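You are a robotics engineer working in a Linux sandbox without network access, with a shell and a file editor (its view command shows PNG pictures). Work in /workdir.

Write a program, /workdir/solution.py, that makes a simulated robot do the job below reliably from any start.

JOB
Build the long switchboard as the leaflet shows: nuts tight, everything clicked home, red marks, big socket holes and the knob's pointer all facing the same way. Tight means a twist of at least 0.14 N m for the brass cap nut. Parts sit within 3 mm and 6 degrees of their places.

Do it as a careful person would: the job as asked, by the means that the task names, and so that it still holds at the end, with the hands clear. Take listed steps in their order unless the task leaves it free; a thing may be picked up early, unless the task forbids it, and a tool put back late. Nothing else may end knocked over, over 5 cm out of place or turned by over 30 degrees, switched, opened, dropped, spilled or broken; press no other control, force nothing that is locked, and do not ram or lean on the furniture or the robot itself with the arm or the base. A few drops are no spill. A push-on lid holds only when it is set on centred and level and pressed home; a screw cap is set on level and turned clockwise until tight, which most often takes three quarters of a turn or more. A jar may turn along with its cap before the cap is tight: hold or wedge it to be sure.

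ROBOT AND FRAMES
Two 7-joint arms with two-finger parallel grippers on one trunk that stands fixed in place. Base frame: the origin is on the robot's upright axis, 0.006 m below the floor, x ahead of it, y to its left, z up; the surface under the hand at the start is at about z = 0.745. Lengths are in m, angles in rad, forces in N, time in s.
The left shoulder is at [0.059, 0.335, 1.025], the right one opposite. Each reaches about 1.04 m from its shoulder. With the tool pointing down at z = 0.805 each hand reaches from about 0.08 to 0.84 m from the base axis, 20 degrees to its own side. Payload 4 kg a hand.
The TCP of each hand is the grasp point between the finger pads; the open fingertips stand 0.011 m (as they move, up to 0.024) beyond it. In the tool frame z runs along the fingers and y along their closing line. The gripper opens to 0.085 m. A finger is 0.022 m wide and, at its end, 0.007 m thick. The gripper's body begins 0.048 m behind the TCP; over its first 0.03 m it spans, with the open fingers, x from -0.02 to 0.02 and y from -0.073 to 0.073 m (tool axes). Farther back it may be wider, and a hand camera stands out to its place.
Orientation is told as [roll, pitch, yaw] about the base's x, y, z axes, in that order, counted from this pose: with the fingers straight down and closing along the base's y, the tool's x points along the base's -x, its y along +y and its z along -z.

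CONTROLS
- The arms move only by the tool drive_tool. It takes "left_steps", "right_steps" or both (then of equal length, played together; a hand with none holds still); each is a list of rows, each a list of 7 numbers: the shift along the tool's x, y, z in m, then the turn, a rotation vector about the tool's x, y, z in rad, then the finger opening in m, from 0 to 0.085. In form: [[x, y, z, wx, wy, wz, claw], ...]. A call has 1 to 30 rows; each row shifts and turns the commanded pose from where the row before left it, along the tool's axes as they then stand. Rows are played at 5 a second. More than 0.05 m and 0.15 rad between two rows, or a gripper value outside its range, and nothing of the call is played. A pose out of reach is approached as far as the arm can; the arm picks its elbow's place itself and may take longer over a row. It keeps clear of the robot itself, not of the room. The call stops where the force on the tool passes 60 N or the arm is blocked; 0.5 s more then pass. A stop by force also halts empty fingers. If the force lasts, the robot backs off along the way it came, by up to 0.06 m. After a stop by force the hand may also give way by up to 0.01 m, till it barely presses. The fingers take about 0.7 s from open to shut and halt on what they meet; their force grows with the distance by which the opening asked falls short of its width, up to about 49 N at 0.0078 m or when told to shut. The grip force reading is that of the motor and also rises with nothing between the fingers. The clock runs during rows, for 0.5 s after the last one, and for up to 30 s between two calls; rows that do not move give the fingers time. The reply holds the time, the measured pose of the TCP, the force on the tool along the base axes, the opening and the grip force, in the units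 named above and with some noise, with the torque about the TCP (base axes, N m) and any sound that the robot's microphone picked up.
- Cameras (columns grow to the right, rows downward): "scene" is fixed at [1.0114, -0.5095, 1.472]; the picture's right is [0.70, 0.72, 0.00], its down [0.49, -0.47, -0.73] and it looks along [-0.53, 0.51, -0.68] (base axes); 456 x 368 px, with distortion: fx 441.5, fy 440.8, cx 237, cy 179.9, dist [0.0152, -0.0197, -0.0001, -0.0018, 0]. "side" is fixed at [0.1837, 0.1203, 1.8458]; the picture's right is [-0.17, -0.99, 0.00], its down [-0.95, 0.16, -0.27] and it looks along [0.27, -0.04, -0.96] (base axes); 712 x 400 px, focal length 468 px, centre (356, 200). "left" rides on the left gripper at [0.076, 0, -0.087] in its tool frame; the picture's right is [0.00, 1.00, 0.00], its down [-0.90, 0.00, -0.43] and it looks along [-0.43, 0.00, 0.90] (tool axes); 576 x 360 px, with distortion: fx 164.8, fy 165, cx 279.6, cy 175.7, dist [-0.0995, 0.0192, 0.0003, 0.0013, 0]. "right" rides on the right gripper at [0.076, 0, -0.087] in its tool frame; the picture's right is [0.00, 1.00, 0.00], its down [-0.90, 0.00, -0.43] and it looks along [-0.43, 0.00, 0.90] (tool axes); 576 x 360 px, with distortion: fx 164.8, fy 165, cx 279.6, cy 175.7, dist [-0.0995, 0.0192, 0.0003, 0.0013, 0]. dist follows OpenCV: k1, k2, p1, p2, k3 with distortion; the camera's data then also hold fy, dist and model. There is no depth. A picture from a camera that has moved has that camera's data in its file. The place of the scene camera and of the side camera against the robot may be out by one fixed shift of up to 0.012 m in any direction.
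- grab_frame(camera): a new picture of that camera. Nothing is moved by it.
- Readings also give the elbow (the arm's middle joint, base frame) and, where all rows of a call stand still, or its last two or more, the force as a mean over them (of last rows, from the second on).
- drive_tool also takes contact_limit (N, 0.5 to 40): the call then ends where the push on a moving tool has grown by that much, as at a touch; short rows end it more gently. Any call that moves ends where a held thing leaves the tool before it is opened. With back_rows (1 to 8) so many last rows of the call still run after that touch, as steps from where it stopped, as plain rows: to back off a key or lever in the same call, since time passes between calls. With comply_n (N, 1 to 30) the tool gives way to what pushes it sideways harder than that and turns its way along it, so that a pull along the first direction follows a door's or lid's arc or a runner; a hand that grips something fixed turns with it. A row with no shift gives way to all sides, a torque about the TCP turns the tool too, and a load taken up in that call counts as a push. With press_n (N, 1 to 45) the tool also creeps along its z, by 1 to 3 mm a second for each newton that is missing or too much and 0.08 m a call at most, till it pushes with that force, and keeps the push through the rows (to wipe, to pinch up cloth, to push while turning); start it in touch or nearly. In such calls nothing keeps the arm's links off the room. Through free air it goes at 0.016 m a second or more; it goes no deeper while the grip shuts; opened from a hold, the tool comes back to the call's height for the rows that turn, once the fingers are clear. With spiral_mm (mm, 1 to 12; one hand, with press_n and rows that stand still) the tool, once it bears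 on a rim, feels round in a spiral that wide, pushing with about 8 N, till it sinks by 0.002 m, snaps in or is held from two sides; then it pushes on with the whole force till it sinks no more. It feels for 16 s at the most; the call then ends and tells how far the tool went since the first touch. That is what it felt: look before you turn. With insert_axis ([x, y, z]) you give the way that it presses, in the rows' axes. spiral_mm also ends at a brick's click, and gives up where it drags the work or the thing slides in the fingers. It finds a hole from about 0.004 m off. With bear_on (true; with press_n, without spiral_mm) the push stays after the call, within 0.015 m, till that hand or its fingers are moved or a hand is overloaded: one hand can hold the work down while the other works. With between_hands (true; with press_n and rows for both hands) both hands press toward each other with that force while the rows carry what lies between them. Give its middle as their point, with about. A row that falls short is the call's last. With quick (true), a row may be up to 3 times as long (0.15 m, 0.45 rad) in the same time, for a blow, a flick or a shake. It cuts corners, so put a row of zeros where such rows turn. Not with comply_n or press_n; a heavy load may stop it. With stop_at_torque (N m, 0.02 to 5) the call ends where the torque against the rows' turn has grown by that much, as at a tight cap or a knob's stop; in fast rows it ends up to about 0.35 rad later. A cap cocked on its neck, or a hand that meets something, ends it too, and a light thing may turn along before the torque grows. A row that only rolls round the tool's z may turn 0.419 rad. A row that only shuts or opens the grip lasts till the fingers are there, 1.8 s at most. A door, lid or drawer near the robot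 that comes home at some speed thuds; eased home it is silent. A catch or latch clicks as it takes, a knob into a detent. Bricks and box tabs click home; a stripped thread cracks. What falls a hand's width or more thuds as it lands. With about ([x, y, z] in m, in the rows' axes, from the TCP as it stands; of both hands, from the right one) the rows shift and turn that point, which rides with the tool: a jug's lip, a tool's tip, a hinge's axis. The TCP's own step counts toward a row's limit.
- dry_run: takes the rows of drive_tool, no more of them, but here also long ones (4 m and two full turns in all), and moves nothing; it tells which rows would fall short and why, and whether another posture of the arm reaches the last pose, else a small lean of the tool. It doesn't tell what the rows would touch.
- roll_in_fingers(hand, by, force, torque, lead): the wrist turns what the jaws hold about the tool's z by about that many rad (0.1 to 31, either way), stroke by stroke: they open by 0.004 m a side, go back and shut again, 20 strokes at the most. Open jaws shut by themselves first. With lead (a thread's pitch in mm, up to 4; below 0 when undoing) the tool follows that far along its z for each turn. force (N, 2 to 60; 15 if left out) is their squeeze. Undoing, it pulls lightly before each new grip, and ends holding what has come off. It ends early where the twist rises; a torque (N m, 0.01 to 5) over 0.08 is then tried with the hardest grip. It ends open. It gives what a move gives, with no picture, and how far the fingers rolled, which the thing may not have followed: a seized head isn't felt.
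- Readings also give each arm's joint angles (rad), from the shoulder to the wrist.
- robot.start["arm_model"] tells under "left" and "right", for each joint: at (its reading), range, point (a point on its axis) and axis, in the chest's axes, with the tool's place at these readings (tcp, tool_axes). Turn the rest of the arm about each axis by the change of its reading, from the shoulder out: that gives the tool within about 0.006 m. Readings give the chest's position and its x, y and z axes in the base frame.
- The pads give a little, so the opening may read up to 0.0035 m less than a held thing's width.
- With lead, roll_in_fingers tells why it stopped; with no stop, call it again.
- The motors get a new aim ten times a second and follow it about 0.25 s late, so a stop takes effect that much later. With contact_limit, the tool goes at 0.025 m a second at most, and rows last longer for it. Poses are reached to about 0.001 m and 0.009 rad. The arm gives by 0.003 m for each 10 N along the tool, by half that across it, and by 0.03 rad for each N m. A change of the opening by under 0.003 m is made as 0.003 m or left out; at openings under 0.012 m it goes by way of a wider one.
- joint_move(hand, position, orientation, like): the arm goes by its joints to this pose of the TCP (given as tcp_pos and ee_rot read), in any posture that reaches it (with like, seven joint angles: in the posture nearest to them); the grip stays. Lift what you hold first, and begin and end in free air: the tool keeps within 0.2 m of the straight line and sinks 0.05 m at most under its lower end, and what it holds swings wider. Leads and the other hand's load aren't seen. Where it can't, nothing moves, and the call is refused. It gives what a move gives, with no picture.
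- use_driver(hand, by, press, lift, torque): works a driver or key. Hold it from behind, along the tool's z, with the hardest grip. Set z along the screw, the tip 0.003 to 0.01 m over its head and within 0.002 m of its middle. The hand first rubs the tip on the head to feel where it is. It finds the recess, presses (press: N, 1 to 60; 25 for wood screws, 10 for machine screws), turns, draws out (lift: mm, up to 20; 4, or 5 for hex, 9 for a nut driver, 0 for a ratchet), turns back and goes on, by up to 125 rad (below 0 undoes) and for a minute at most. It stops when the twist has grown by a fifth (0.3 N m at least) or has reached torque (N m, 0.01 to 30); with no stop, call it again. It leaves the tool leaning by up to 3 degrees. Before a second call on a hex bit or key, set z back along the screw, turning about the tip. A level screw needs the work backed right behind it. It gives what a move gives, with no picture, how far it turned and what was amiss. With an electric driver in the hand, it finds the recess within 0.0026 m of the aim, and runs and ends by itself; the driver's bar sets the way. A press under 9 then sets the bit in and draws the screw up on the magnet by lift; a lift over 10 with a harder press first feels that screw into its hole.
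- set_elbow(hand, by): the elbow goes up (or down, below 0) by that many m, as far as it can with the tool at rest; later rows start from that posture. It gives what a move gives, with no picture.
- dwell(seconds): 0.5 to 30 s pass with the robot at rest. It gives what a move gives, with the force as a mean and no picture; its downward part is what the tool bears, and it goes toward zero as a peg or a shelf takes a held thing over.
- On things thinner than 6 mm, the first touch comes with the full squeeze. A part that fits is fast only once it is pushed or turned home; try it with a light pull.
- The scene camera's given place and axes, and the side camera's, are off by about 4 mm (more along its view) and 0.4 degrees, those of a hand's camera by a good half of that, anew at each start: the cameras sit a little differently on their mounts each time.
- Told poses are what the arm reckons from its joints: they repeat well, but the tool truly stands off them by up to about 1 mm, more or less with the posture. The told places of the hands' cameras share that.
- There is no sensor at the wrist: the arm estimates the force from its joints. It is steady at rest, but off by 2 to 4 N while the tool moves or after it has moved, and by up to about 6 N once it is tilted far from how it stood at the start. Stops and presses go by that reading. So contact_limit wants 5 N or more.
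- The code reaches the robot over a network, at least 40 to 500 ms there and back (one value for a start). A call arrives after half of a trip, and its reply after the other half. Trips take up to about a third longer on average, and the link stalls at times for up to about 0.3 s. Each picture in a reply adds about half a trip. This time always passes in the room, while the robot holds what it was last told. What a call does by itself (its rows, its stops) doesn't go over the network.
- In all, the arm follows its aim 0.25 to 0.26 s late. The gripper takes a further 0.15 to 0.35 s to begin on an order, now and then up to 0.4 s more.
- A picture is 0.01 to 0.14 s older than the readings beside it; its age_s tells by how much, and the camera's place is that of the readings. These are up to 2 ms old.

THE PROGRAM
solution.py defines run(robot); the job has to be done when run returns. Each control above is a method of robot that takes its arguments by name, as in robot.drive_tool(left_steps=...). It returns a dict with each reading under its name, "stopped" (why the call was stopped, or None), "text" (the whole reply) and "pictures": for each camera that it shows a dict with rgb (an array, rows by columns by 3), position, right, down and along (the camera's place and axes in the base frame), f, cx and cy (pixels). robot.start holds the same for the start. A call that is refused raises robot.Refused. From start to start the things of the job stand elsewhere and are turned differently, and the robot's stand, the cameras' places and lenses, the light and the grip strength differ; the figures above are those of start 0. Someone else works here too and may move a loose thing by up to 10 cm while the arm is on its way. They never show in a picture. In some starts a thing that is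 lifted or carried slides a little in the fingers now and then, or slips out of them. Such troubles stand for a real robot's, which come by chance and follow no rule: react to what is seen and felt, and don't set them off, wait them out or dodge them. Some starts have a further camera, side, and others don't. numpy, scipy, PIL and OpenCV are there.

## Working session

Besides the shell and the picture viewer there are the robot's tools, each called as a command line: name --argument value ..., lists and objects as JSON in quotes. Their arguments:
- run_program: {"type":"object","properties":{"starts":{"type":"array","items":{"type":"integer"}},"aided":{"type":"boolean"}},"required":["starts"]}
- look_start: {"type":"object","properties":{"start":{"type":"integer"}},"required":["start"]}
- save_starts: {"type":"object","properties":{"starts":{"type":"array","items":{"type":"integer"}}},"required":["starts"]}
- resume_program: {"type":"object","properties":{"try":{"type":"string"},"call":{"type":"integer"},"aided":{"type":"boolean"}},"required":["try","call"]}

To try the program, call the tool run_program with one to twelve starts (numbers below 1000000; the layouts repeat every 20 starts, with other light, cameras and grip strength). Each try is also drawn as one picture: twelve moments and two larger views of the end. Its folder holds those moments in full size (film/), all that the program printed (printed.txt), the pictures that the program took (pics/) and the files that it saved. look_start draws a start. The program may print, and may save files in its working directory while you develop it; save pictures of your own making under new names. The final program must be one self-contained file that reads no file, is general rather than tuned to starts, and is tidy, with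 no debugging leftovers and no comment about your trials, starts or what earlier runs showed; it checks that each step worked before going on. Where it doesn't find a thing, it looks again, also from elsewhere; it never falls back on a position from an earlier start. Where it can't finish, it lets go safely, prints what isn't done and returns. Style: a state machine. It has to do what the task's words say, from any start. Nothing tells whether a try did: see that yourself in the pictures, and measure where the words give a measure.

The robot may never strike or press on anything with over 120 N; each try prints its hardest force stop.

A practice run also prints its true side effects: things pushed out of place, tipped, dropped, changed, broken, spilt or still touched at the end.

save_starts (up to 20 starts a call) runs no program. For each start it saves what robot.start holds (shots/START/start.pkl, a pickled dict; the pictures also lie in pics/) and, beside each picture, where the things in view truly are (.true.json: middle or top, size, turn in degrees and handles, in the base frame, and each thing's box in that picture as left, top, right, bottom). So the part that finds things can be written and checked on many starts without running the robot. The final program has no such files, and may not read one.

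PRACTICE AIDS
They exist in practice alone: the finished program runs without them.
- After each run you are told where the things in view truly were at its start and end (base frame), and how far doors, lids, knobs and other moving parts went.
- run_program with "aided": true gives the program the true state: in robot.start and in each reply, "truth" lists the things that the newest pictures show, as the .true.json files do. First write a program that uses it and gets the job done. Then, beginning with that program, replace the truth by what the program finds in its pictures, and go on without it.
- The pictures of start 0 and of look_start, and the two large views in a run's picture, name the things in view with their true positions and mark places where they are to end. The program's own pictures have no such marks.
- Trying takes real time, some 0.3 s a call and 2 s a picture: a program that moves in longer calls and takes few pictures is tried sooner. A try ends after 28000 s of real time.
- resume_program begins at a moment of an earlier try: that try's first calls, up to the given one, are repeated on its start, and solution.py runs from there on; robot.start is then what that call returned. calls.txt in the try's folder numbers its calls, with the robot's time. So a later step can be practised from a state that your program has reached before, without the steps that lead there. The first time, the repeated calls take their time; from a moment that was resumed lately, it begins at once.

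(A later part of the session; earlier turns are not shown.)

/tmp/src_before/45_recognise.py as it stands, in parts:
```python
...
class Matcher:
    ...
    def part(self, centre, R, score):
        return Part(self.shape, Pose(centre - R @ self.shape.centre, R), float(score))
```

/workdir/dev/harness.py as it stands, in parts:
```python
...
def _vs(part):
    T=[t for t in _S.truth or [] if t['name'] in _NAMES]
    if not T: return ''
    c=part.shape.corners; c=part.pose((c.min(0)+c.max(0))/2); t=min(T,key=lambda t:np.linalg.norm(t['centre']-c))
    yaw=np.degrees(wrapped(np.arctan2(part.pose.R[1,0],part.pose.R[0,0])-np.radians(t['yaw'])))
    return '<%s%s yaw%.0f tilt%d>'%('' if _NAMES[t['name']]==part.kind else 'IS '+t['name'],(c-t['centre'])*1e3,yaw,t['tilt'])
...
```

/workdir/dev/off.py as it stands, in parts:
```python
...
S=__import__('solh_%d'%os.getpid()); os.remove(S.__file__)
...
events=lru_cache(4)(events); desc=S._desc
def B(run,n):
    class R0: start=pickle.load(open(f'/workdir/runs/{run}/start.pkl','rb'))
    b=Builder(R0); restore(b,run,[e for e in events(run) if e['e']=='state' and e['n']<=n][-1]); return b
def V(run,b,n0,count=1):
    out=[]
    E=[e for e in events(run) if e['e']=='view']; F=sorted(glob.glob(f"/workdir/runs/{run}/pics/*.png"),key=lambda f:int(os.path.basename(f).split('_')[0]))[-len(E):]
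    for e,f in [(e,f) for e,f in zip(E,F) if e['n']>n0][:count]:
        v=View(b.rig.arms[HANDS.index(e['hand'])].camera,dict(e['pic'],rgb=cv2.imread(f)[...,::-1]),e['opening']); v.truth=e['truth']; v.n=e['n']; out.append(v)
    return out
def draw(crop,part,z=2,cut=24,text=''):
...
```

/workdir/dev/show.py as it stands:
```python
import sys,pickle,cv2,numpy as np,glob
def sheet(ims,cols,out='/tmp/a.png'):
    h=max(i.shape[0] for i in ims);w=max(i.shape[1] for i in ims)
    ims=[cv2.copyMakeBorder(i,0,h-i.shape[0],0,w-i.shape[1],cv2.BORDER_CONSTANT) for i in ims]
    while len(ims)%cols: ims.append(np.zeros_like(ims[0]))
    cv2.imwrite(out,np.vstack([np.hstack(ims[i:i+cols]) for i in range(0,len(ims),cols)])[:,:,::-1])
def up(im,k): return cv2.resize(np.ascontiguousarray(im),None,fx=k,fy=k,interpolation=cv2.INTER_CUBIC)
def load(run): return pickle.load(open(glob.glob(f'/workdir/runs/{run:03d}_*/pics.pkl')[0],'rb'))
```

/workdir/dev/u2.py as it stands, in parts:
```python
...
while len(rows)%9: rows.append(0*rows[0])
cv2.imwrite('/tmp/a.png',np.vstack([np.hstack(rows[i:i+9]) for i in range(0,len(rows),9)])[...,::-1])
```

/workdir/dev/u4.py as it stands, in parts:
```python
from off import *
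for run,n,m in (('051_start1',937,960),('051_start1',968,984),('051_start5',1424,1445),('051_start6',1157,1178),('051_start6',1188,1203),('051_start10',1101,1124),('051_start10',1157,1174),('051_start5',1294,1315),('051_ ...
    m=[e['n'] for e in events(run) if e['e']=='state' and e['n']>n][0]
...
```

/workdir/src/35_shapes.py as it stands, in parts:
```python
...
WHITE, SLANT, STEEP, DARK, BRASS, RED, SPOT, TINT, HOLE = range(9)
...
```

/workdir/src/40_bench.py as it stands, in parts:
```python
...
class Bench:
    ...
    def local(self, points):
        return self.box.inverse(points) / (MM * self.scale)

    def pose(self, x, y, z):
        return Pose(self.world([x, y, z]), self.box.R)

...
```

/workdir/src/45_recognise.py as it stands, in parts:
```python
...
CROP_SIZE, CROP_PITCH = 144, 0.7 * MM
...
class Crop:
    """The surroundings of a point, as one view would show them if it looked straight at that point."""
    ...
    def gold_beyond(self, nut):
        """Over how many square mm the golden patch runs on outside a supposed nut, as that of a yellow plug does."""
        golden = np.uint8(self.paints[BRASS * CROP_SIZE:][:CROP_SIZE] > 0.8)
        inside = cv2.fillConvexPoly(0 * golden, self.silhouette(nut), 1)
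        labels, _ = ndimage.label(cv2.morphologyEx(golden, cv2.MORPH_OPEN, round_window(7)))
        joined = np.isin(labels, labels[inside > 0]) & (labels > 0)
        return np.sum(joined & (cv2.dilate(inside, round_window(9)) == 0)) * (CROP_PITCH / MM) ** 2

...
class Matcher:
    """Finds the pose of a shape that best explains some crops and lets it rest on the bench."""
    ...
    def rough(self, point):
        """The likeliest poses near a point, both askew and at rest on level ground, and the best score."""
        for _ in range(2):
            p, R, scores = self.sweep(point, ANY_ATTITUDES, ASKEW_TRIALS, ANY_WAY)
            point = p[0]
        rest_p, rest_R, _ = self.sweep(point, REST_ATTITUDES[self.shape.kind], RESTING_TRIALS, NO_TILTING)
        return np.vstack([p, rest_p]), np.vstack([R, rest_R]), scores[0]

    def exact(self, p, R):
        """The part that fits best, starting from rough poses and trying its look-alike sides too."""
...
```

run_program --starts '[1,4,5,6,7,9,10,12,14,17]' --aided true

```text
start 1: the program ran to its end; ended at 1572 s after 854 calls; force stops 0; side effects: none; picture: runs/052_start1/film.png
truly, at the start (base frame, m): long cover plate middle [0.44, 0.041, 0.768], turned -85.0 degrees; brass cap nut middle [0.412, -0.316, 0.76], turned 81.0 degrees; brass cap nut middle [0.491, -0.239, 0.76], turned -96.0 degrees; clip-in socket middle [0.565, -0.171, 0.765], turned -85.0 degrees; clip-in socket middle [0.665, -0.258, 0.759], turned 28.0 degrees; clip-in switch middle [0.511, 0.423, 0.767], turned -85.0 degrees; clip-in switch middle [0.611, 0.34, 0.754], turned 166.0 degrees; clip-in switch middle [0.523, 0.364, 0.766], turned -165.0 degrees; clip-in switch middle [0.525, 0.267, 0.767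], turned -85.0 degrees; clip-in switch middle [0.328, 0.128, 0.754], turned 177.0 degrees; fuse holder middle [0.465, 0.299, 0.764], turned -164.0 degrees; pilot lamp module middle [0.313, 0.394, 0.754], turned 114.0 degrees; fan speed module middle [0.579, -0.318, 0.772], turned -85.0 degrees; fuse carrier middle [0.456, -0.174, 0.76], turned 172.0 degrees; fan speed knob middle [0.672, -0.35, 0.75], turned -30.0 degrees; long varnished back box middle [0.545, 0.051, 0.782], turned -85.0 degrees
truly, at the end (base frame, m): long cover plate middle [0.546, 0.05, 0.799], turned -85.0 degrees; brass cap nut middle [0.559, -0.106, 0.807], turned -147.0 degrees; brass cap nut middle [0.531, 0.207, 0.807], turned 38.0 degrees; clip-in socket middle [0.566, -0.171, 0.765], turned -85.0 degrees; clip-in socket middle [0.665, -0.258, 0.759], turned 28.0 degrees; clip-in switch middle [0.512, 0.422, 0.767], turned -85.0 degrees; clip-in switch middle [0.611, 0.34, 0.754], turned 166.0 degrees; clip-in switch middle [0.524, 0.364, 0.766], turned -165.0 degrees; clip-in switch middle [0.526, 0.267, 0.767], turned -85.0 degrees; clip-in switch middle [0.328, 0.128, 0.754], turned 177.0 degrees; fuse holder middle [0.534, 0.18, 0.795], turned 96.0 degrees; pilot lamp module middle [0.313, 0.394, 0.754], turned 114.0 degrees; fan speed module middle [0.557, -0.069, 0.801], turned -85.0 degrees; fuse carrier middle [0.534, 0.18, 0.805], turned 95.0 degrees; fan speed knob middle [0.557, -0.069, 0.813], turned -85.0 degrees; yellow link plug middle [0.558, 0.57, 0.747], turned 115.0 degrees
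nut at +163 mm, INSERT: dropped on purpose from 22 mm, pressed 0
nut at -163 mm, INSERT: dropped on purpose from 22 mm, pressed 0
holder at -135 mm, INSERT: dropped on purpose from 9 mm, pressed 35
lamp at -112 mm, PICK: the fingers closed to 25 mm instead of 20 mm
fan at +124 mm, INSERT: dropped on purpose from 9 mm, pressed 9
fan at +124 mm, SET_DOWN: it slipped out of the fingers
fan at +124 mm, LOCATE: a pose was out of reach
fan at +124 mm, LOCATE: a pose was out of reach
knob at +124 mm, INSERT: dropped on purpose from 22 mm, pressed 0
carrier at -135 mm, INSERT: dropped on purpose from 22 mm, pressed 0
Not done: lamp at -112 mm.

start 4: the program ran to its end; ended at 2046 s after 1007 calls; force stops 0; side effects: none; picture: runs/052_start4/film.png
truly, at the start (base frame, m): long cover plate middle [0.455, 0.02, 0.767], turned -94.0 degrees; brass cap nut middle [0.626, -0.321, 0.748], turned -107.0 degrees; brass cap nut middle [0.35, -0.227, 0.748], turned 144.0 degrees; clip-in socket middle [0.546, -0.209, 0.764], turned -94.0 degrees; clip-in socket middle [0.342, -0.293, 0.751], turned -92.0 degrees; clip-in switch middle [0.653, 0.306, 0.752], turned -174.0 degrees; clip-in switch middle [0.662, 0.217, 0.75], turned 148.0 degrees; clip-in switch middle [0.579, 0.283, 0.766], turned -94.0 degrees; clip-in switch middle [0.575, 0.231, 0.766], turned -94.0 degrees; clip-in switch middle [0.443, 0.307, 0.765], turned -168.0 degrees; fuse holder middle [0.503, 0.44, 0.751], turned -79.0 degrees; pilot lamp module middle [0.433, 0.464, 0.752], turned -147.0 degrees; fan speed module middle [0.492, -0.342, 0.769], turned -36.0 degrees; fuse carrier middle [0.353, -0.162, 0.748], turned 172.0 degrees; fan speed knob middle [0.635, -0.235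, 0.749], turned -130.0 degrees; long varnished back box middle [0.561, 0.013, 0.781], turned -94.0 degrees
truly, at the end (base frame, m): long cover plate middle [0.561, 0.013, 0.798], turned -94.0 degrees; brass cap nut middle [0.55, -0.144, 0.806], turned 51.0 degrees; brass cap nut middle [0.572, 0.171, 0.806], turned -70.0 degrees; clip-in socket middle [0.547, -0.209, 0.764], turned -94.0 degrees; clip-in socket middle [0.496, -0.34, 0.763], turned 87.0 degrees; clip-in switch middle [0.653, 0.306, 0.752], turned -174.0 degrees; clip-in switch middle [0.662, 0.217, 0.75], turned 148.0 degrees; clip-in switch middle [0.579, 0.283, 0.766], turned -94.0 degrees; clip-in switch middle [0.576, 0.231, 0.766], turned -94.0 degrees; clip-in switch middle [0.443, 0.307, 0.764], turned -170.0 degrees; fuse holder middle [0.57, 0.144, 0.794], turned 86.0 degrees; pilot lamp module middle [0.568, 0.122, 0.795], turned 86.0 degrees; fan speed module middle [0.488, -0.388, 0.769], turned -82.0 degrees; fuse carrier middle [0.57, 0.144, 0.804], turned 86.0 degrees; fan speed knob middle [0.635, -0.235, 0.749], turned -130.0 degrees; yellow link plug middle [0.514, -0.493, 0.746], turned 90.0 degrees
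nut at +163 mm, INSERT: dropped on purpose from 9 mm, pressed 0
nut at -163 mm, INSERT: dropped on purpose from 9 mm, pressed 0
holder at -135 mm, INSERT: dropped on purpose from 9 mm, pressed 9
lamp at -112 mm, INSERT: dropped on purpose from 22 mm, pressed 0
fan at +124 mm, INSERT: dropped on purpose from 22 mm, pressed 0
fan at +124 mm, INSERT: it did not enter its seat
fan at +124 mm, INSERT: it did not enter its seat
fan at +124 mm, INSERT: it did not enter its seat
fan at +124 mm, INSERT: it did not enter its seat
fan at +124 mm, INSERT: it did not enter its seat
fan at +124 mm, INSERT: it did not enter its seat
carrier at -135 mm, PICK: the fingers met something on their way in
carrier at -135 mm, INSERT: dropped on purpose from 22 mm, pressed 0
Not done: fan at +124 mm, knob at +124 mm.

start 5: the program ran to its end; ended at 1733 s after 910 calls; force stops 0; side effects: none; picture: runs/052_start5/film.png
truly, at the start (base frame, m): long cover plate middle [0.465, 0.073, 0.775], turned -89.0 degrees; brass cap nut middle [0.671, -0.202, 0.755], turned -59.0 degrees; brass cap nut middle [0.574, -0.231, 0.767], turned 4.0 degrees; clip-in socket middle [0.623, -0.143, 0.771], turned -105.0 degrees; clip-in socket middle [0.628, -0.345, 0.759], turned 102.0 degrees; clip-in switch middle [0.563, 0.446, 0.773], turned -89.0 degrees; clip-in switch middle [0.564, 0.395, 0.773], turned 91.0 degrees; clip-in switch middle [0.645, 0.446, 0.76], turned -151.0 degrees; clip-in switch middle [0.619, 0.348, 0.771], turned -119.0 degrees; clip-in switch middle [0.42, 0.379, 0.771], turned -3.0 degrees; fuse holder middle [0.343, 0.222, 0.759], turned 2.0 degrees; pilot lamp module middle [0.452, 0.53, 0.76], turned 11.0 degrees; fan speed module middle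 [0.452, -0.324, 0.776], turned -27.0 degrees; fuse carrier middle [0.398, -0.149, 0.767], turned -131.0 degrees; fan speed knob middle [0.381, -0.193, 0.761], turned 83.0 degrees; switchboard kit board middle [0.512, 0.074, 0.763], turned -89.0 degrees
truly, at the end (base frame, m): long cover plate middle [0.57, 0.076, 0.805], turned -89.0 degrees; brass cap nut middle [0.573, -0.079, 0.813], turned -24.0 degrees; brass cap nut middle [0.567, 0.232, 0.813], turned 97.0 degrees; clip-in socket middle [0.457, -0.214, 0.77], turned -89.0 degrees; clip-in socket middle [0.574, -0.043, 0.811], turned 91.0 degrees; clip-in switch middle [0.563, 0.447, 0.773], turned -89.0 degrees; clip-in switch middle [0.564, 0.395, 0.773], turned 91.0 degrees; clip-in switch middle [0.645, 0.446, 0.76], turned -151.0 degrees; clip-in switch middle [0.619, 0.348, 0.771], turned -119.0 degrees; clip-in switch middle [0.42, 0.379, 0.771], turned -3.0 degrees; fuse holder middle [0.443, 0.067, 0.77], turned -149.0 degrees; pilot lamp module middle [0.568, 0.184, 0.802], turned -89.0 degrees; fan speed module middle [0.458, -0.214, 0.796], turned -89.0 degrees; fuse carrier middle [0.398, -0.149, 0.767], turned -129.0 degrees; fan speed knob middle [0.381, -0.193, 0.761], turned 83.0 degrees; yellow link plug middle [0.555, 0.583, 0.754], turned 118.0 degrees
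nut at +163 mm, INSERT: dropped on purpose from 9 mm, pressed 0
nut at -163 mm, INSERT: dropped on purpose from 12 mm, pressed 0
holder at -135 mm, PICK: the fingers met something on their way in
holder at -135 mm, PICK: the fingers met something on their way in
holder at -135 mm, PICK: the fingers closed to 58 mm instead of 53 mm
holder at -135 mm, PICK: the fingers met something on their way in
holder at -135 mm, PICK: the fingers met something on their way in
holder at -135 mm, PICK: the fingers met something on their way in
holder at -135 mm, PICK: the fingers met something on their way in
lamp at -112 mm, INSERT: dropped on purpose from 12 mm, pressed 0
fan at +124 mm, INSERT: dropped on purpose from 22 mm, pressed 0
fan at +124 mm, FASTEN: it is not in its seat
fan at +124 mm, INSERT: it did not enter its seat
fan at +124 mm, INSERT: it did not enter its seat
Not done: holder at -135 mm, fan at +124 mm, knob at +124 mm, carrier at -135 mm.

start 6: the program ran to its end; ended at 1518 s after 785 calls; force stops 0; side effects: none; picture: runs/052_start6/film.png
truly, at the start (base frame, m): long cover plate middle [0.48, 0.078, 0.771], turned -95.0 degrees; brass cap nut middle [0.445, -0.177, 0.763], turned -77.0 degrees; brass cap nut middle [0.486, -0.216, 0.763], turned 172.0 degrees; clip-in socket middle [0.661, -0.08, 0.755], turned -15.0 degrees; clip-in socket middle [0.467, -0.343, 0.762], turned 176.0 degrees; clip-in switch middle [0.611, 0.422, 0.769], turned -169.0 degrees; clip-in switch middle [0.716, 0.408, 0.757], turned 3.0 degrees; clip-in switch middle [0.682, 0.247, 0.757], turned -21.0 degrees; clip-in switch middle [0.687, 0.345, 0.762], turned -78.0 degrees; clip-in switch middle [0.43, 0.313, 0.768], turned 85.0 degrees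; fuse holder middle [0.538, 0.526, 0.755], turned -116.0 degrees; pilot lamp module middle [0.452, 0.386, 0.768], turned -4.0 degrees; fan speed module middle [0.645, -0.248, 0.761], turned 12.0 degrees; fuse carrier middle [0.579, -0.39, 0.752], turned 172.0 degrees; fan speed knob middle [0.365, -0.297, 0.759], turned -86.0 degrees; long varnished back box middle [0.586, 0.069, 0.785], turned -95.0 degrees
truly, at the end (base frame, m): long cover plate middle [0.587, 0.07, 0.802], turned -95.0 degrees; brass cap nut middle [0.6, 0.227, 0.81], turned 44.0 degrees; brass cap nut middle [0.573, -0.087, 0.81], turned -102.0 degrees; clip-in socket middle [0.661, -0.08, 0.755], turned -15.0 degrees; clip-in socket middle [0.467, -0.344, 0.761], turned 175.0 degrees; clip-in switch middle [0.611, 0.422, 0.769], turned -170.0 degrees; clip-in switch middle [0.716, 0.408, 0.757], turned 3.0 degrees; clip-in switch middle [0.682, 0.247, 0.757], turned -21.0 degrees; clip-in switch middle [0.688, 0.345, 0.762], turned -76.0 degrees; clip-in switch middle [0.43, 0.313, 0.768], turned 85.0 degrees; fuse holder middle [0.598, 0.2, 0.798], turned 85.0 degrees; pilot lamp module middle [0.596, 0.179, 0.799], turned -95.0 degrees; fan speed module middle [0.577, -0.05, 0.804], turned -95.0 degrees; fuse carrier middle [0.598, 0.2, 0.808], turned -95.0 degrees; fan speed knob middle [0.577, -0.05, 0.817], turned -95.0 degrees; yellow link plug middle [0.622, -0.459, 0.75], turned 36.0 degrees
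nut at +163 mm, INSERT: dropped on purpose from 9 mm, pressed 0
nut at -163 mm, INSERT: dropped on purpose from 22 mm, pressed 0
holder at -135 mm, INSERT: dropped on purpose from 12 mm, pressed 35
lamp at -112 mm, INSERT: dropped on purpose from 9 mm, pressed 0
fan at +124 mm, INSERT: dropped on purpose from 9 mm, pressed 9
knob at +124 mm, INSERT: dropped on purpose from 22 mm, pressed 0
carrier at -135 mm, INSERT: dropped on purpose from 22 mm, pressed 0
The switchboard is built.

start 7: the program ran to its end; ended at 2318 s after 1028 calls; force stops 0; side effects: none; picture: runs/052_start7/film.png
truly, at the start (base frame, m): long cover plate middle [0.516, 0.003, 0.768], turned -84.0 degrees; brass cap nut middle [0.485, -0.327, 0.759], turned 103.0 degrees; brass cap nut middle [0.453, -0.354, 0.748], turned 19.0 degrees; clip-in socket middle [0.651, -0.213, 0.765], turned -84.0 degrees; clip-in socket middle [0.742, -0.232, 0.751], turned 29.0 degrees; clip-in switch middle [0.582, 0.4, 0.766], turned -84.0 degrees; clip-in switch middle [0.675, 0.411, 0.752], turned 39.0 degrees; clip-in switch middle [0.594, 0.293, 0.766], turned -84.0 degrees; clip-in switch middle [0.697, 0.252, 0.75], turned -171.0 degrees; clip-in switch middle [0.415, 0.076, 0.752], turned 154.0 degrees; fuse holder middle [0.622, 0.481, 0.751], turned -121.0 degrees; pilot lamp module middle [0.436, 0.405, 0.765], turned -98.0 degrees; fan speed module middle [0.727, -0.421, 0.762], turned 87.0 degrees; fuse carrier middle [0.413, 0.005, 0.748], turned 20.0 degrees; fan speed knob middle [0.613, -0.402, 0.76], turned 116.0 degrees; long varnished back box middle [0.625, 0.016, 0.782], turned -84.0 degrees
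truly, at the end (base frame, m): long cover plate middle [0.625, 0.017, 0.799], turned -83.0 degrees; brass cap nut middle [0.607, 0.178, 0.807], turned 130.0 degrees; brass cap nut middle [0.643, -0.145, 0.807], turned -17.0 degrees; clip-in socket middle [0.545, -0.355, 0.763], turned -23.0 degrees; clip-in socket middle [0.742, -0.232, 0.751], turned 29.0 degrees; clip-in switch middle [0.582, 0.4, 0.766], turned -84.0 degrees; clip-in switch middle [0.675, 0.411, 0.752], turned 39.0 degrees; clip-in switch middle [0.594, 0.293, 0.766], turned -84.0 degrees; clip-in switch middle [0.697, 0.252, 0.75], turned -171.0 degrees; clip-in switch middle [0.415, 0.076, 0.752], turned 154.0 degrees; fuse holder middle [0.609, 0.151, 0.795], turned 97.0 degrees; pilot lamp module middle [0.612, 0.129, 0.797], turned 97.0 degrees; fan speed module middle [0.727, -0.421, 0.762], turned 87.0 degrees; fuse carrier middle [0.609, 0.151, 0.806], turned 97.0 degrees; fan speed knob middle [0.613, -0.402, 0.76], turned 116.0 degrees; yellow link plug middle [0.554, 0.603, 0.746], turned 88.0 degrees
nut at +163 mm, INSERT: dropped on purpose from 9 mm, pressed 0
nut at -163 mm, INSERT: dropped on purpose from 22 mm, pressed 0
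holder at -135 mm, INSERT: dropped on purpose from 9 mm, pressed 35
holder at -135 mm, FASTEN: it did not click home
lamp at -112 mm, INSERT: dropped on purpose from 9 mm, pressed 35
lamp at -112 mm, FASTEN: it did not click home
fan at +124 mm, INSERT: dropped on purpose from 12 mm, pressed 9
fan at +124 mm, INSERT: it did not enter its seat
fan at +124 mm, INSERT: it did not enter its seat
fan at +124 mm, INSERT: it did not enter its seat
fan at +124 mm, INSERT: it did not enter its seat
fan at +124 mm, INSERT: it did not enter its seat
fan at +124 mm, INSERT: it did not enter its seat
fan at +124 mm, INSERT: it did not enter its seat
carrier at -135 mm, INSERT: dropped on purpose from 12 mm, pressed 0
Not done: fan at +124 mm, knob at +124 mm.

start 9: the program ran to its end; ended at 1979 s after 1060 calls; force stops 0; side effects: none; picture: runs/052_start9/film.png
truly, at the start (base frame, m): long cover plate middle [0.371, 0.102, 0.763], turned -85.0 degrees; brass cap nut middle [0.394, -0.148, 0.755], turned 42.0 degrees; brass cap nut middle [0.565, -0.302, 0.755], turned 37.0 degrees; clip-in socket middle [0.503, -0.118, 0.76], turned -85.0 degrees; clip-in socket middle [0.598, -0.184, 0.747], turned -153.0 degrees; clip-in switch middle [0.541, 0.503, 0.748], turned 166.0 degrees; clip-in switch middle [0.577, 0.373, 0.748], turned 177.0 degrees; clip-in switch middle [0.45, 0.443, 0.762], turned -106.0 degrees; clip-in switch middle [0.46, 0.339, 0.762], turned -85.0 degrees; clip-in switch middle [0.43, 0.554, 0.748], turned 52.0 degrees; fuse holder middle [0.288, 0.369, 0.759], turned -62.0 degrees; pilot lamp module middle [0.26, 0.253, 0.748], turned 180.0 degrees; fan speed module middle [0.374, -0.301, 0.765], turned 9.0 degrees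; fuse carrier middle [0.291, -0.125, 0.743], turned -153.0 degrees; fan speed knob middle [0.44, -0.176, 0.756], turned -72.0 degrees; long varnished back box middle [0.481, 0.113, 0.778], turned -85.0 degrees
truly, at the end (base frame, m): long cover plate middle [0.481, 0.113, 0.795], turned -84.0 degrees; brass cap nut middle [0.466, 0.277, 0.803], turned -33.0 degrees; brass cap nut middle [0.498, -0.05, 0.803], turned -127.0 degrees; clip-in socket middle [0.386, -0.201, 0.759], turned -144.0 degrees; clip-in socket middle [0.598, -0.184, 0.747], turned -153.0 degrees; clip-in switch middle [0.541, 0.503, 0.748], turned 166.0 degrees; clip-in switch middle [0.577, 0.373, 0.748], turned 177.0 degrees; clip-in switch middle [0.45, 0.443, 0.762], turned -106.0 degrees; clip-in switch middle [0.46, 0.339, 0.762], turned -85.0 degrees; clip-in switch middle [0.43, 0.554, 0.748], turned 52.0 degrees; fuse holder middle [0.468, 0.249, 0.791], turned 96.0 degrees; pilot lamp module middle [0.47, 0.226, 0.793], turned -85.0 degrees; fan speed module middle [0.374, -0.301, 0.765], turned 9.0 degrees; fuse carrier middle [0.381, 0.163, 0.755], turned -119.0 degrees; fan speed knob middle [0.415, -0.227, 0.756], turned -67.0 degrees; yellow link plug middle [0.432, 0.613, 0.741], turned 131.0 degrees
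nut at +163 mm, INSERT: dropped on purpose from 9 mm, pressed 0
nut at -163 mm, INSERT: dropped on purpose from 22 mm, pressed 0
holder at -135 mm, INSERT: dropped on purpose from 22 mm, pressed 0
lamp at -112 mm, INSERT: dropped on purpose from 22 mm, pressed 0
fan at +124 mm, INSERT: dropped on purpose from 9 mm, pressed 35
fan at +124 mm, INSERT: it did not enter its seat
fan at +124 mm, INSERT: it did not enter its seat
fan at +124 mm, INSERT: it did not enter its seat
fan at +124 mm, INSERT: it did not enter its seat
fan at +124 mm, INSERT: it did not enter its seat
Not done: fan at +124 mm, knob at +124 mm, carrier at -135 mm.

start 10: the program ran to its end; ended at 2198 s after 1407 calls; force stops 0; side effects: none; picture: runs/052_start10/film.png
truly, at the start (base frame, m): long cover plate middle [0.609, 0.005, 0.761], turned -84.0 degrees; brass cap nut middle [0.614, -0.32, 0.753], turned -50.0 degrees; brass cap nut middle [0.543, -0.364, 0.741], turned -165.0 degrees; clip-in socket middle [0.739, -0.21, 0.758], turned -84.0 degrees; clip-in socket middle [0.841, -0.346, 0.745], turned 35.0 degrees; clip-in switch middle [0.772, 0.363, 0.754], turned 95.0 degrees; clip-in switch middle [0.683, 0.364, 0.759], turned 99.0 degrees; clip-in switch middle [0.775, 0.225, 0.746], turned -158.0 degrees; clip-in switch middle [0.692, 0.271, 0.759], turned -105.0 degrees; clip-in switch middle [0.581, 0.327, 0.759], turned -41.0 degrees; fuse holder middle [0.671, 0.472, 0.745], turned -11.0 degrees; pilot lamp module middle [0.754, 0.445, 0.746], turned 76.0 degrees; fan speed module middle [0.753, -0.36, 0.764], turned -84.0 degrees; fuse carrier middle [0.515, -0.009, 0.741], turned 158.0 degrees; fan speed knob middle [0.653, -0.399, 0.754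], turned 71.0 degrees; switchboard kit board middle [0.657, 0.009, 0.749], turned -84.0 degrees
truly, at the end (base frame, m): long cover plate middle [0.718, 0.014, 0.792], turned -84.0 degrees; brass cap nut middle [0.712, -0.107, 0.758], turned -162.0 degrees; brass cap nut middle [0.733, -0.174, 0.755], turned -94.0 degrees; clip-in socket middle [0.739, -0.211, 0.758], turned -84.0 degrees; clip-in socket middle [0.841, -0.346, 0.745], turned 35.0 degrees; clip-in switch middle [0.772, 0.363, 0.754], turned 95.0 degrees; clip-in switch middle [0.683, 0.364, 0.759], turned 99.0 degrees; clip-in switch middle [0.775, 0.225, 0.746], turned -158.0 degrees; clip-in switch middle [0.692, 0.271, 0.759], turned -105.0 degrees; clip-in switch middle [0.584, 0.323, 0.759], turned -22.0 degrees; fuse holder middle [0.705, 0.147, 0.788], turned -84.0 degrees; pilot lamp module middle [0.707, 0.125, 0.789], turned -84.0 degrees; fan speed module middle [0.73, -0.107, 0.794], turned -84.0 degrees; fuse carrier middle [0.705, 0.147, 0.798], turned -84.0 degrees; fan speed knob middle [0.653, -0.399, 0.754], turned 71.0 degrees; yellow link plug middle [0.673, 0.569, 0.739], turned 137.0 degrees
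nut at +163 mm, INSERT: dropped on purpose from 22 mm, pressed 0
nut at +163 mm, FASTEN: a pose was out of reach
nut at +163 mm, FASTEN: a pose was out of reach
nut at +163 mm, FASTEN: it is not on its stud
nut at +163 mm, FASTEN: the fingertips met nothing
nut at +163 mm, FASTEN: the fingertips met nothing
nut at -163 mm, CHOOSE: there is no way to take it
nut at -163 mm, LOCATE: there is no way to take it
holder at -135 mm, INSERT: dropped on purpose from 22 mm, pressed 0
lamp at -112 mm, INSERT: dropped on purpose from 22 mm, pressed 0
fan at +124 mm, INSERT: a pose was out of reach
fan at +124 mm, INSERT: dropped on purpose from 22 mm, pressed 0
knob at +124 mm, PICK: the fingers met something on their way in
knob at +124 mm, PICK: the fingers closed to 22 mm instead of 25 mm
carrier at -135 mm, INSERT: dropped on purpose from 12 mm, pressed 9
Not done: nut at +163 mm, nut at -163 mm, knob at +124 mm.

start 12: the program ran to its end; ended at 2173 s after 1017 calls; force stops 0; side effects: none; picture: runs/052_start12/film.png
truly, at the start (base frame, m): long cover plate middle [0.448, 0.068, 0.775], turned -91.0 degrees; brass cap nut middle [0.345, -0.298, 0.757], turned -81.0 degrees; brass cap nut middle [0.344, -0.175, 0.755], turned -70.0 degrees; clip-in socket middle [0.55, -0.158, 0.772], turned -91.0 degrees; clip-in socket middle [0.393, -0.235, 0.77], turned -95.0 degrees; clip-in switch middle [0.569, 0.44, 0.772], turned 12.0 degrees; clip-in switch middle [0.646, 0.426, 0.76], turned -74.0 degrees; clip-in switch middle [0.561, 0.338, 0.774], turned -91.0 degrees; clip-in switch middle [0.65, 0.345, 0.76], turned -21.0 degrees; clip-in switch middle [0.351, 0.305, 0.758], turned 66.0 degrees; fuse holder middle [0.557, 0.515, 0.759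], turned 80.0 degrees; pilot lamp module middle [0.422, 0.383, 0.772], turned -10.0 degrees; fan speed module middle [0.63, -0.29, 0.77], turned 1.0 degrees; fuse carrier middle [0.543, -0.375, 0.755], turned -40.0 degrees; fan speed knob middle [0.437, -0.312, 0.768], turned 152.0 degrees; long varnished back box middle [0.555, 0.066, 0.789], turned -91.0 degrees
truly, at the end (base frame, m): long cover plate middle [0.554, 0.067, 0.806], turned -91.0 degrees; brass cap nut middle [0.558, 0.225, 0.814], turned 132.0 degrees; brass cap nut middle [0.551, -0.092, 0.814], turned 138.0 degrees; clip-in socket middle [0.55, -0.158, 0.772], turned -91.0 degrees; clip-in socket middle [0.458, -0.224, 0.77], turned -151.0 degrees; clip-in switch middle [0.569, 0.44, 0.772], turned 10.0 degrees; clip-in switch middle [0.646, 0.426, 0.76], turned -74.0 degrees; clip-in switch middle [0.561, 0.338, 0.774], turned -91.0 degrees; clip-in switch middle [0.65, 0.345, 0.76], turned -21.0 degrees; clip-in switch middle [0.351, 0.305, 0.758], turned 66.0 degrees; fuse holder middle [0.557, 0.198, 0.802], turned -92.0 degrees; pilot lamp module middle [0.557, 0.176, 0.803], turned 89.0 degrees; fan speed module middle [0.631, -0.29, 0.765], turned -2.0 degrees; fuse carrier middle [0.557, 0.198, 0.812], turned 88.0 degrees; fan speed knob middle [0.437, -0.311, 0.768], turned 152.0 degrees; yellow link plug middle [0.555, -0.467, 0.754], turned 67.0 degrees
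nut at +163 mm, INSERT: dropped on purpose from 9 mm, pressed 0
nut at -163 mm, INSERT: dropped on purpose from 12 mm, pressed 0
holder at -135 mm, INSERT: dropped on purpose from 22 mm, pressed 0
lamp at -112 mm, INSERT: dropped on purpose from 12 mm, pressed 0
fan at +124 mm, INSERT: dropped on purpose from 9 mm, pressed 0
fan at +124 mm, INSERT: it did not enter its seat
fan at +124 mm, INSERT: it did not enter its seat
fan at +124 mm, INSERT: it did not enter its seat
fan at +124 mm, INSERT: it did not enter its seat
fan at +124 mm, INSERT: it did not enter its seat
fan at +124 mm, INSERT: it did not enter its seat
fan at +124 mm, INSERT: it did not enter its seat
carrier at -135 mm, INSERT: dropped on purpose from 22 mm, pressed 0
Not done: fan at +124 mm, knob at +124 mm.

start 14: the program ran to its end; ended at 1326 s after 769 calls; force stops 0; side effects: none; picture: runs/052_start14/film.png
truly, at the start (base frame, m): long cover plate middle [0.357, 0.071, 0.763], turned -86.0 degrees; brass cap nut middle [0.291, -0.229, 0.744], turned -134.0 degrees; brass cap nut middle [0.428, -0.288, 0.755], turned -109.0 degrees; clip-in socket middle [0.478, -0.144, 0.76], turned -86.0 degrees; clip-in socket middle [0.34, -0.338, 0.758], turned 161.0 degrees; clip-in switch middle [0.555, 0.37, 0.748], turned 2.0 degrees; clip-in switch middle [0.471, 0.454, 0.76], turned 7.0 degrees; clip-in switch middle [0.527, 0.478, 0.748], turned 125.0 degrees; clip-in switch middle [0.533, 0.165, 0.748], turned 167.0 degrees; clip-in switch middle [0.23, 0.283, 0.746], turned -166.0 degrees; fuse holder middle [0.292, 0.505, 0.747], turned -142.0 degrees; pilot lamp module middle [0.392, 0.543, 0.748], turned -10.0 degrees; fan speed module middle [0.548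, -0.342, 0.757], turned 10.0 degrees; fuse carrier middle [0.28, -0.119, 0.749], turned -120.0 degrees; fan speed knob middle [0.481, -0.231, 0.756], turned -131.0 degrees; switchboard leaflet middle [0.673, 0.204, 0.872], turned -87.0 degrees
truly, at the end (base frame, m): long cover plate middle [0.463, 0.078, 0.793], turned -86.0 degrees; brass cap nut middle [0.453, 0.234, 0.801], turned 139.0 degrees; brass cap nut middle [0.475, -0.079, 0.801], turned -127.0 degrees; clip-in socket middle [0.479, -0.144, 0.76], turned -86.0 degrees; clip-in socket middle [0.341, -0.338, 0.758], turned 161.0 degrees; clip-in switch middle [0.555, 0.37, 0.748], turned 2.0 degrees; clip-in switch middle [0.471, 0.454, 0.76], turned 7.0 degrees; clip-in switch middle [0.527, 0.478, 0.748], turned 125.0 degrees; clip-in switch middle [0.533, 0.165, 0.748], turned 167.0 degrees; clip-in switch middle [0.23, 0.283, 0.746], turned -166.0 degrees; fuse holder middle [0.455, 0.208, 0.79], turned -86.0 degrees; pilot lamp module middle [0.456, 0.186, 0.791], turned -86.0 degrees; fan speed module middle [0.472, -0.042, 0.796], turned -86.0 degrees; fuse carrier middle [0.455, 0.208, 0.8], turned 94.0 degrees; fan speed knob middle [0.472, -0.042, 0.808], turned -85.0 degrees; yellow link plug middle [0.457, 0.619, 0.742], turned 97.0 degrees
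nut at +163 mm, INSERT: dropped on purpose from 22 mm, pressed 0
nut at -163 mm, INSERT: dropped on purpose from 22 mm, pressed 0
holder at -135 mm, INSERT: dropped on purpose from 9 mm, pressed 9
lamp at -112 mm, INSERT: dropped on purpose from 22 mm, pressed 0
fan at +124 mm, INSERT: dropped on purpose from 12 mm, pressed 35
knob at +124 mm, INSERT: dropped on purpose from 9 mm, pressed 0
carrier at -135 mm, INSERT: dropped on purpose from 9 mm, pressed 35
carrier at -135 mm, FASTEN: it did not click home
The switchboard is built.

start 17: the program ran to its end; ended at 1596 s after 799 calls; force stops 0; side effects: none; picture: runs/052_start17/film.png
truly, at the start (base frame, m): long cover plate middle [0.468, -0.098, 0.77], turned -94.0 degrees; brass cap nut middle [0.473, -0.519, 0.75], turned 110.0 degrees; brass cap nut middle [0.394, -0.409, 0.762], turned 53.0 degrees; clip-in socket middle [0.559, -0.328, 0.767], turned -94.0 degrees; clip-in socket middle [0.446, -0.335, 0.765], turned -29.0 degrees; clip-in switch middle [0.59, 0.131, 0.768], turned 52.0 degrees; clip-in switch middle [0.679, 0.261, 0.755], turned 120.0 degrees; clip-in switch middle [0.673, 0.186, 0.755], turned 41.0 degrees; clip-in switch middle [0.652, -0.102, 0.755], turned -149.0 degrees; clip-in switch middle [0.485, 0.328, 0.755], turned 81.0 degrees; fuse holder middle [0.405, 0.34, 0.753], turned -161.0 degrees; pilot lamp module middle [0.599, 0.333, 0.755], turned -63.0 degrees; fan speed module middle [0.55, -0.475, 0.773], turned -94.0 degrees; fuse carrier middle [0.586, -0.542, 0.75], turned 58.0 degrees; fan speed knob middle [0.655, -0.35, 0.751], turned -83.0 degrees; long varnished back box middle [0.574, -0.105, 0.784], turned -94.0 degrees
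truly, at the end (base frame, m): long cover plate middle [0.574, -0.105, 0.8], turned -94.0 degrees; brass cap nut middle [0.584, 0.052, 0.808], turned 32.0 degrees; brass cap nut middle [0.563, -0.263, 0.808], turned -141.0 degrees; clip-in socket middle [0.56, -0.328, 0.767], turned -94.0 degrees; clip-in socket middle [0.458, -0.342, 0.765], turned -31.0 degrees; clip-in switch middle [0.59, 0.131, 0.768], turned 52.0 degrees; clip-in switch middle [0.679, 0.261, 0.755], turned 120.0 degrees; clip-in switch middle [0.673, 0.186, 0.755], turned 41.0 degrees; clip-in switch middle [0.652, -0.102, 0.755], turned -149.0 degrees; clip-in switch middle [0.43, -0.444, 0.767], turned -33.0 degrees; fuse holder middle [0.432, -0.446, 0.788], turned 116.0 degrees; pilot lamp module middle [0.581, 0.004, 0.798], turned -94.0 degrees; fan speed module middle [0.566, -0.225, 0.803], turned -94.0 degrees; fuse carrier middle [0.586, -0.542, 0.75], turned 58.0 degrees; fan speed knob middle [0.566, -0.225, 0.815], turned -94.0 degrees; yellow link plug middle [0.559, -0.594, 0.749], turned 36.0 degrees
nut at +163 mm, INSERT: dropped on purpose from 22 mm, pressed 0
nut at -163 mm, INSERT: dropped on purpose from 22 mm, pressed 0
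holder at -135 mm, INSERT: dropped on purpose from 22 mm, pressed 0
holder at -135 mm, INSERT: it did not enter its seat
holder at -135 mm, PICK: the fingers closed to 0 mm instead of 31 mm
lamp at -112 mm, INSERT: dropped on purpose from 12 mm, pressed 0
fan at +124 mm, INSERT: dropped on purpose from 12 mm, pressed 9
knob at +124 mm, INSERT: dropped on purpose from 22 mm, pressed 0
Not done: holder at -135 mm, carrier at -135 mm.
```

```bash
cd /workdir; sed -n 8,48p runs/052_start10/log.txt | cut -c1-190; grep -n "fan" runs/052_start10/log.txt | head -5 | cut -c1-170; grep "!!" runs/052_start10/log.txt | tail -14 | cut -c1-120
```

```text
   in 0.5
   close [('nut', array([ 328., -138.,  -37.]), 313, '<[-0.6  1.   0.3] yaw50 tilt0>')] missing 0
@104 184s nut at +163 mm [ 328. -138.  -37.] t0 sc313 r FIT c2 w18 gap5 off-0 d4 th0 lean 0/0 <[-0.6  1.   0.3] yaw50 tilt0>
   hold <[-0.7  0.7  0.1] yaw50 tilt0>
  !! INSERT @128 dropped on purpose from 22 mm, pressed 0
   close [('nut', array([154., -10.,  12.]), 161, '<[-1.3  0.4 -0.4] yaw0 tilt90>')] missing 0
@137 235s nut at +163 mm !! -> LOCATE
   close [] missing 1
@153 260s nut at +163 mm !! -> CHOOSE
   survey missing 1 unexplained [('switch', array([-329., -105.,  -27.]), 1380), ('switch', array([-206.,   82.,  -41.]), 1379), ('switch', array([-261.,    2.,  -27.]), 1361), ('switch', ar
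@169 295s SURVEY k0.983 missing 1 cpu 43 MB 239 
   close [] missing 1
   close [] missing 1
   close [] missing 1
   close [] missing 1
@199 375s INSPECT k0.983 missing 1 cpu 57 MB 239 
   close [('nut', array([ 367., -212.,  -49.]), 520, '<[-0.4  0.7  0.3] yaw164 tilt180>')] missing 1
@245 405s nut at +163 mm [ 367. -212.  -49.] t180 sc520 r set c50 w18 gap5 off-0 d4 th180 lean 0/0 -> [ 360. -125.] t180 <[-0.4  0.7  0.3] yaw164 tilt180>
   close [('nut', array([ 360., -125.,  -37.]), 379, '<[-0.8  0.7 -0.2] yaw-51 tilt180>')] missing 1
@277 459s nut at +163 mm [ 360. -125.  -37.] t180 sc379 r set c49 w18 gap5 off0 d2 th158 lean 22/52 -> [ 293. -124.] t105 <[-0.8  0.7 -0.2] yaw-51 tilt180>
   close [('nut', array([ 303., -122.,  -35.]), 348, '<[-0.5  0.  -0.1] yaw-0 tilt90>')] missing 1
@314 522s nut at +163 mm [ 303. -122.  -35.] t90 sc348 r set c30 w18 gap5 off-0 d2 th60 lean 31/38 -> [358. -93.] t22 <[-0.5  0.  -0.1] yaw-0 tilt90>
   close [('nut', array([364., -99., -37.]), 384, '<[-1.   0.2  0.3] yaw154 tilt0>')] missing 1
@350 577s nut at +163 mm [364. -99. -37.] t0 sc384 r FIT c2 w18 gap5 off0 d4 th0 lean 0/1 <[-1.   0.2  0.3] yaw154 tilt0>
   hold <[-1.3  0.4  0.7] yaw154 tilt1>
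   in 17.6 s11.3 s0.4
   touch -1.2
  !! FASTEN @388 a pose was out of reach
   touch -1.3
  !! FASTEN @409 a pose was out of reach
   touch -4.7
  !! FASTEN @431 it is not on its stud
  !! FASTEN @444 the fingertips met nothing
   close [] missing 2
@450 738s nut at +163 mm !! -> REVISIT
  !! FASTEN @475 the fingertips met nothing
   close [] missing 2
@481 785s nut at +163 mm !! -> CHOOSE
   survey missing 1 unexplained [('switch', array([-358.,    4.,  -27.]), 1379), ('switch', array([-263.,    3.,  -27.]), 1372), ('switch', array([-332., -104.,  -27.]), 1366), ('switch', ar
@500 817s SURVEY k0.983 missing 1 cpu 94 MB 246 ['nut at +163 mm']
   close [] missing 1
87:   close [('fan', array([383.,  -2., -28.]), 2585, '<[-0.9  0.3 -0. ] yaw-0 tilt0>')] missing 1
88:@880 1391s fan at +124 mm [383.  -2. -28.] t0 sc2585 r FIT c8 w54 gap5 off0 d4 th8 lean 8/7 <[-0.9  0.3 -0. ] yaw-0 tilt0>
90:   close [('fan', array([383.,   8., -29.]), 2415, '<[ 0.4  0.6 -0.7] yaw0 tilt0>')] missing 1
91:@922 1460s fan at +124 mm [383.   8. -29.] t0 sc2416 r FIT c14 w54 gap5 off0 d2 th0 lean 0/1 <[ 0.4  0.6 -0.7] yaw0 tilt0>
94:   close [('fan', array([118.,   0.,   9.]), 2332, '<[-0.8  0.1 -0.3] yaw-0 tilt11>')] missing 2
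@847 1344s lamp at -112 mm !! -> REVISIT
  !! INSERT @906 a pose was out of reach
  !! INSERT @953 dropped on purpose from 22 mm, pressed 0
@962 1518s fan at +124 mm !! -> REVISIT
@1074 1689s knob at +124 mm !! -> CHOOSE
  !! PICK @1108 the fingers met something on their way in
@1116 1762s knob at +124 mm !! -> CHOOSE
@1133 1789s knob at +124 mm !! -> CHOOSE
@1151 1817s knob at +124 mm !! -> CHOOSE
  !! PICK @1184 the fingers closed to 22 mm instead of 25 mm
@1194 1884s knob at +124 mm !! -> CHOOSE
@1212 1914s knob at +124 mm !! -> CHOOSE
@1258 1983s carrier at -135 mm !! -> LOCATE
  !! INSERT @1321 dropped on purpose from 12 mm, pressed 9
```

```bash
cd /workdir/dev && awk '$1>=903 && $1<=916' ../runs/052_start10/calls.log | cut -c1-215; sed -n 86,120p ../runs/052_start10/log.txt | cut -c1-150; cat > u5.py <<'E'
from off import *
rows=[]
for run,n in (('052_start10',137),('052_start10',153),('051_start3',229),('051_start3',244),('051_start0',156),('051_start1',132)):
    m=[e['n'] for e in events(run) if e['e']=='state' and e['n']>n][0]
    b=B(run,n); vs=[v for v in V(run,b,n,14) if v.n<=m][-3:]; p=b.plan.part.centre; S._S=type('o',(),dict(truth=vs[-1].truth))
    crops=[Crop(b.bench,v,p) for v in vs]; M=Matcher(b.bench,crops,b.plan.part.shape); part=M.exact(*M.rough(p)[:2])
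    print(run,n,int(part.score),b.bench.local(part.centre).round(),int(part.pose.tilt),S._vs(part),[int(c.gold_beyond(part)) for c in crops])
    rows+=[draw(c,part,2,22,run[4:]) for c in crops]+[np.repeat(up(np.uint8(127+127*c.paints[BRASS*CROP_SIZE:][:CROP_SIZE]),2)[44:-44,44:-44,None],3,2) for c in crops]
cv2.imwrite('/tmp/a.png',np.vstack([np.hstack(rows[i:i+6]) for i in range(0,len(rows),6)])[...,::-1])
E
python3 u5.py
```

```text
903 1408.2 drive r 3  [ 753.2 -361.7  850.5] [ 0.1 -7.4 95.4] w 0.054 F [0.6, 0.8, -0.9] q [-0.211, 1.218, -0.56, 0.48, 0.394, 1.52, -1.506] room 0.29  
904 1410.5 drive r 8  [ 625.9 -118.1  851.2] [ 0.3 -7.5 95.5] w 0.054 F [3.0, 1.6, -1.9] q [0.017, 0.935, -0.592, 1.178, 0.38, 1.114, -2.033] room 0.39  
905 1411.7 drive r 2  [ 626.  -118.3  851.1] [ 0.2 -7.4 95.4] w 0.054 F [3.1, 1.8, -2.2] q [0.017, 0.934, -0.592, 1.18, 0.38, 1.112, -2.035] room 0.39  
907 1413.6 drive r 4  [ 728.5 -108.4  850.5] [ 0.2 -7.7 96. ] w 0.054 F [3.0, 1.2, 0.0] q [0.141, 1.204, -0.571, 0.518, 0.4, 1.456, -1.866] room 0.43  
908 1414.7 drive r 2  [ 732.9 -107.9  842.6] [-0.4 -7.6 95.9] w 0.054 F [3.8, -0.2, 9.2] q [0.145, 1.216, -0.562, 0.517, 0.4, 1.435, -1.866] room 0.43  
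909 1415.8 drive r 2  [ 730.  -108.1  843. ] [-0.3 -7.5 95.8] w 0.054 F [3.9, 0.1, 20.1] q [0.141, 1.206, -0.56, 0.538, 0.398, 1.424, -1.874] room 0.43  
910 1416.9 drive r 2  [ 736.4 -107.8  833.3] [-1.3 -7.7 95.7] w 0.054 F [17.1, 4.4, 16.3] q [0.136, 1.215, -0.557, 0.552, 0.4, 1.386, -1.874] room 0.43  
911 1417.9 drive r 2  [ 732.4 -108.2  836.9] [-0.4 -7.9 95.8] w 0.054 F [21.3, 4.9, 19.3] q [0.138, 1.216, -0.559, 0.536, 0.393, 1.415, -1.866] room 0.43  
912 1419.4 drive r 4  [ 732.  -108.4  837. ] [-0.3 -7.9 95.8] w 0.054 F [20.2, 4.6, 19.8] q [0.138, 1.216, -0.559, 0.536, 0.391, 1.417, -1.866] room 0.43  
913 1420.6 drive r 2  [ 726.  -108.7  841.5] [ 1.3 -7.5 95.7] w 0.054 F [11.4, 1.1, 13.7] q [0.152, 1.225, -0.553, 0.494, 0.386, 1.473, -1.862] room 0.43  
914 1421.7 drive r 2  [ 727.8 -108.4  840.7] [ 0.4 -7.6 95.7] w 0.054 F [4.6, -0.4, 4.1] q [0.143, 1.211, -0.552, 0.531, 0.386, 1.436, -1.869] room 0.43  
915 1422.8 drive r 2  [ 729.  -107.8  842.8] [ 0.5 -7.6 95.7] w 0.054 F [1.8, 0.4, -1.0] q [0.148, 1.216, -0.55, 0.511, 0.384, 1.45, -1.864] room 0.43  
916 1423.9 drive r 2  [ 732.7 -109.1  849.9] [-0.3 -8.  95.9] w 0.054 F [1.5, 1.0, -1.1] q [0.143, 1.208, -0.552, 0.506, 0.38, 1.449, -1.857] room 0.43  
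   heard snap 35
   close [('fan', array([383.,  -2., -28.]), 2585, '<[-0.9  0.3 -0. ] yaw-0 tilt0>')] missing 1
@880 1391s fan at +124 mm [383.  -2. -28.] t0 sc2585 r FIT c8 w54 gap5 off0 d4 th8 lean 8/7 <[-0.9  0.3 -0. ] yaw-0 tilt0>
  !! INSERT @906 a pose was out of reach
   close [('fan', array([383.,   8., -29.]), 2415, '<[ 0.4  0.6 -0.7] yaw0 tilt0>')] missing 1
@922 1460s fan at +124 mm [383.   8. -29.] t0 sc2416 r FIT c14 w54 gap5 off0 d2 th0 lean 0/1 <[ 0.4  0.6 -0.7] yaw0 tilt0>
   hold <[-1.2  0.5 -2.3] yaw0 tilt1>
  !! INSERT @953 dropped on purpose from 22 mm, pressed 0
   close [('fan', array([118.,   0.,   9.]), 2332, '<[-0.8  0.1 -0.3] yaw-0 tilt11>')] missing 2
@962 1518s fan at +124 mm !! -> REVISIT
   touch 3.8
   heard snap 35
   survey missing 1 unexplained [('switch', array([-208.,   88.,  -41.]), 1381), ('switch', array([-358.,    8.,  -26.]), 1262), ('switch', array([-33
@997 1586s SURVEY k0.983 missing 1 cpu 225 MB 321 ['nut at +163 mm', 'nut at -163 mm']
   close [] missing 1
   close [] missing 1
   close [] missing 1
   close [] missing 1
@1029 1664s INSPECT k0.983 missing 1 cpu 238 MB 321 ['nut at +163 mm', 'nut at -163 mm']
   close [] missing 1
@1074 1689s knob at +124 mm !! -> CHOOSE
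   close [('knob', array([-320., -107.,  -25.]), 320, '<IS clip-in switch[ -7.6 -10.6   4.9] yaw-141 tilt0>')] missing 1
@1088 1721s knob at +124 mm [-320. -107.  -25.] t133 sc320 l set c44 w25 gap3 off-0 d-0 th135 lean 3/30 -> [   8. -125.] t105 <IS clip-in switch[ -7.6
  !! PICK @1108 the fingers met something on their way in
   close [] missing 1
@1116 1762s knob at +124 mm !! -> CHOOSE
   close [] missing 1
@1133 1789s knob at +124 mm !! -> CHOOSE
   close [('knob', array([-342.,  -90.,  -26.]), 415, '<IS clip-in switch[ 7.9 11.1  4.1] yaw-35 tilt0>')] missing 1
@1151 1817s knob at +124 mm !! -> CHOOSE
   close [('knob', array([-341.,  -89.,  -24.]), 385, '<IS clip-in switch[8.  9.8 6.7] yaw104 tilt0>')] missing 1
@1168 1841s knob at +124 mm [-341.  -89.  -24.] t142 sc385 l set c34 w25 gap5 off0 d2 th120 lean 25/22 -> [   7. -124.] t105 <IS clip-in switch[8.  9.
  !! PICK @1184 the fingers closed to 22 mm instead of 25 mm
   close [] missing 1
@1194 1884s knob at +124 mm !! -> CHOOSE
052_start10 137 185 [154. -10.  12.] 90 <[-0.8  0.1 -0.8] yaw-4 tilt90> [0, 0, 0]
052_start10 153 144 [154. -10.  13.] 90 <[-1.1  0.1 -0.2] yaw4 tilt90> [0, 0, 0]Traceback (most recent call last):
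  File "/workdir/dev/u5.py", line 5, in <module>
    b=B(run,n); vs=[v for v in V(run,b,n,14) if v.n<=m][-3:]; p=b.plan.part.centre; S._S=type('o',(),dict(truth=vs[-1].truth))
                                                                                                                ~~^^^^
IndexError: list index out of range
```

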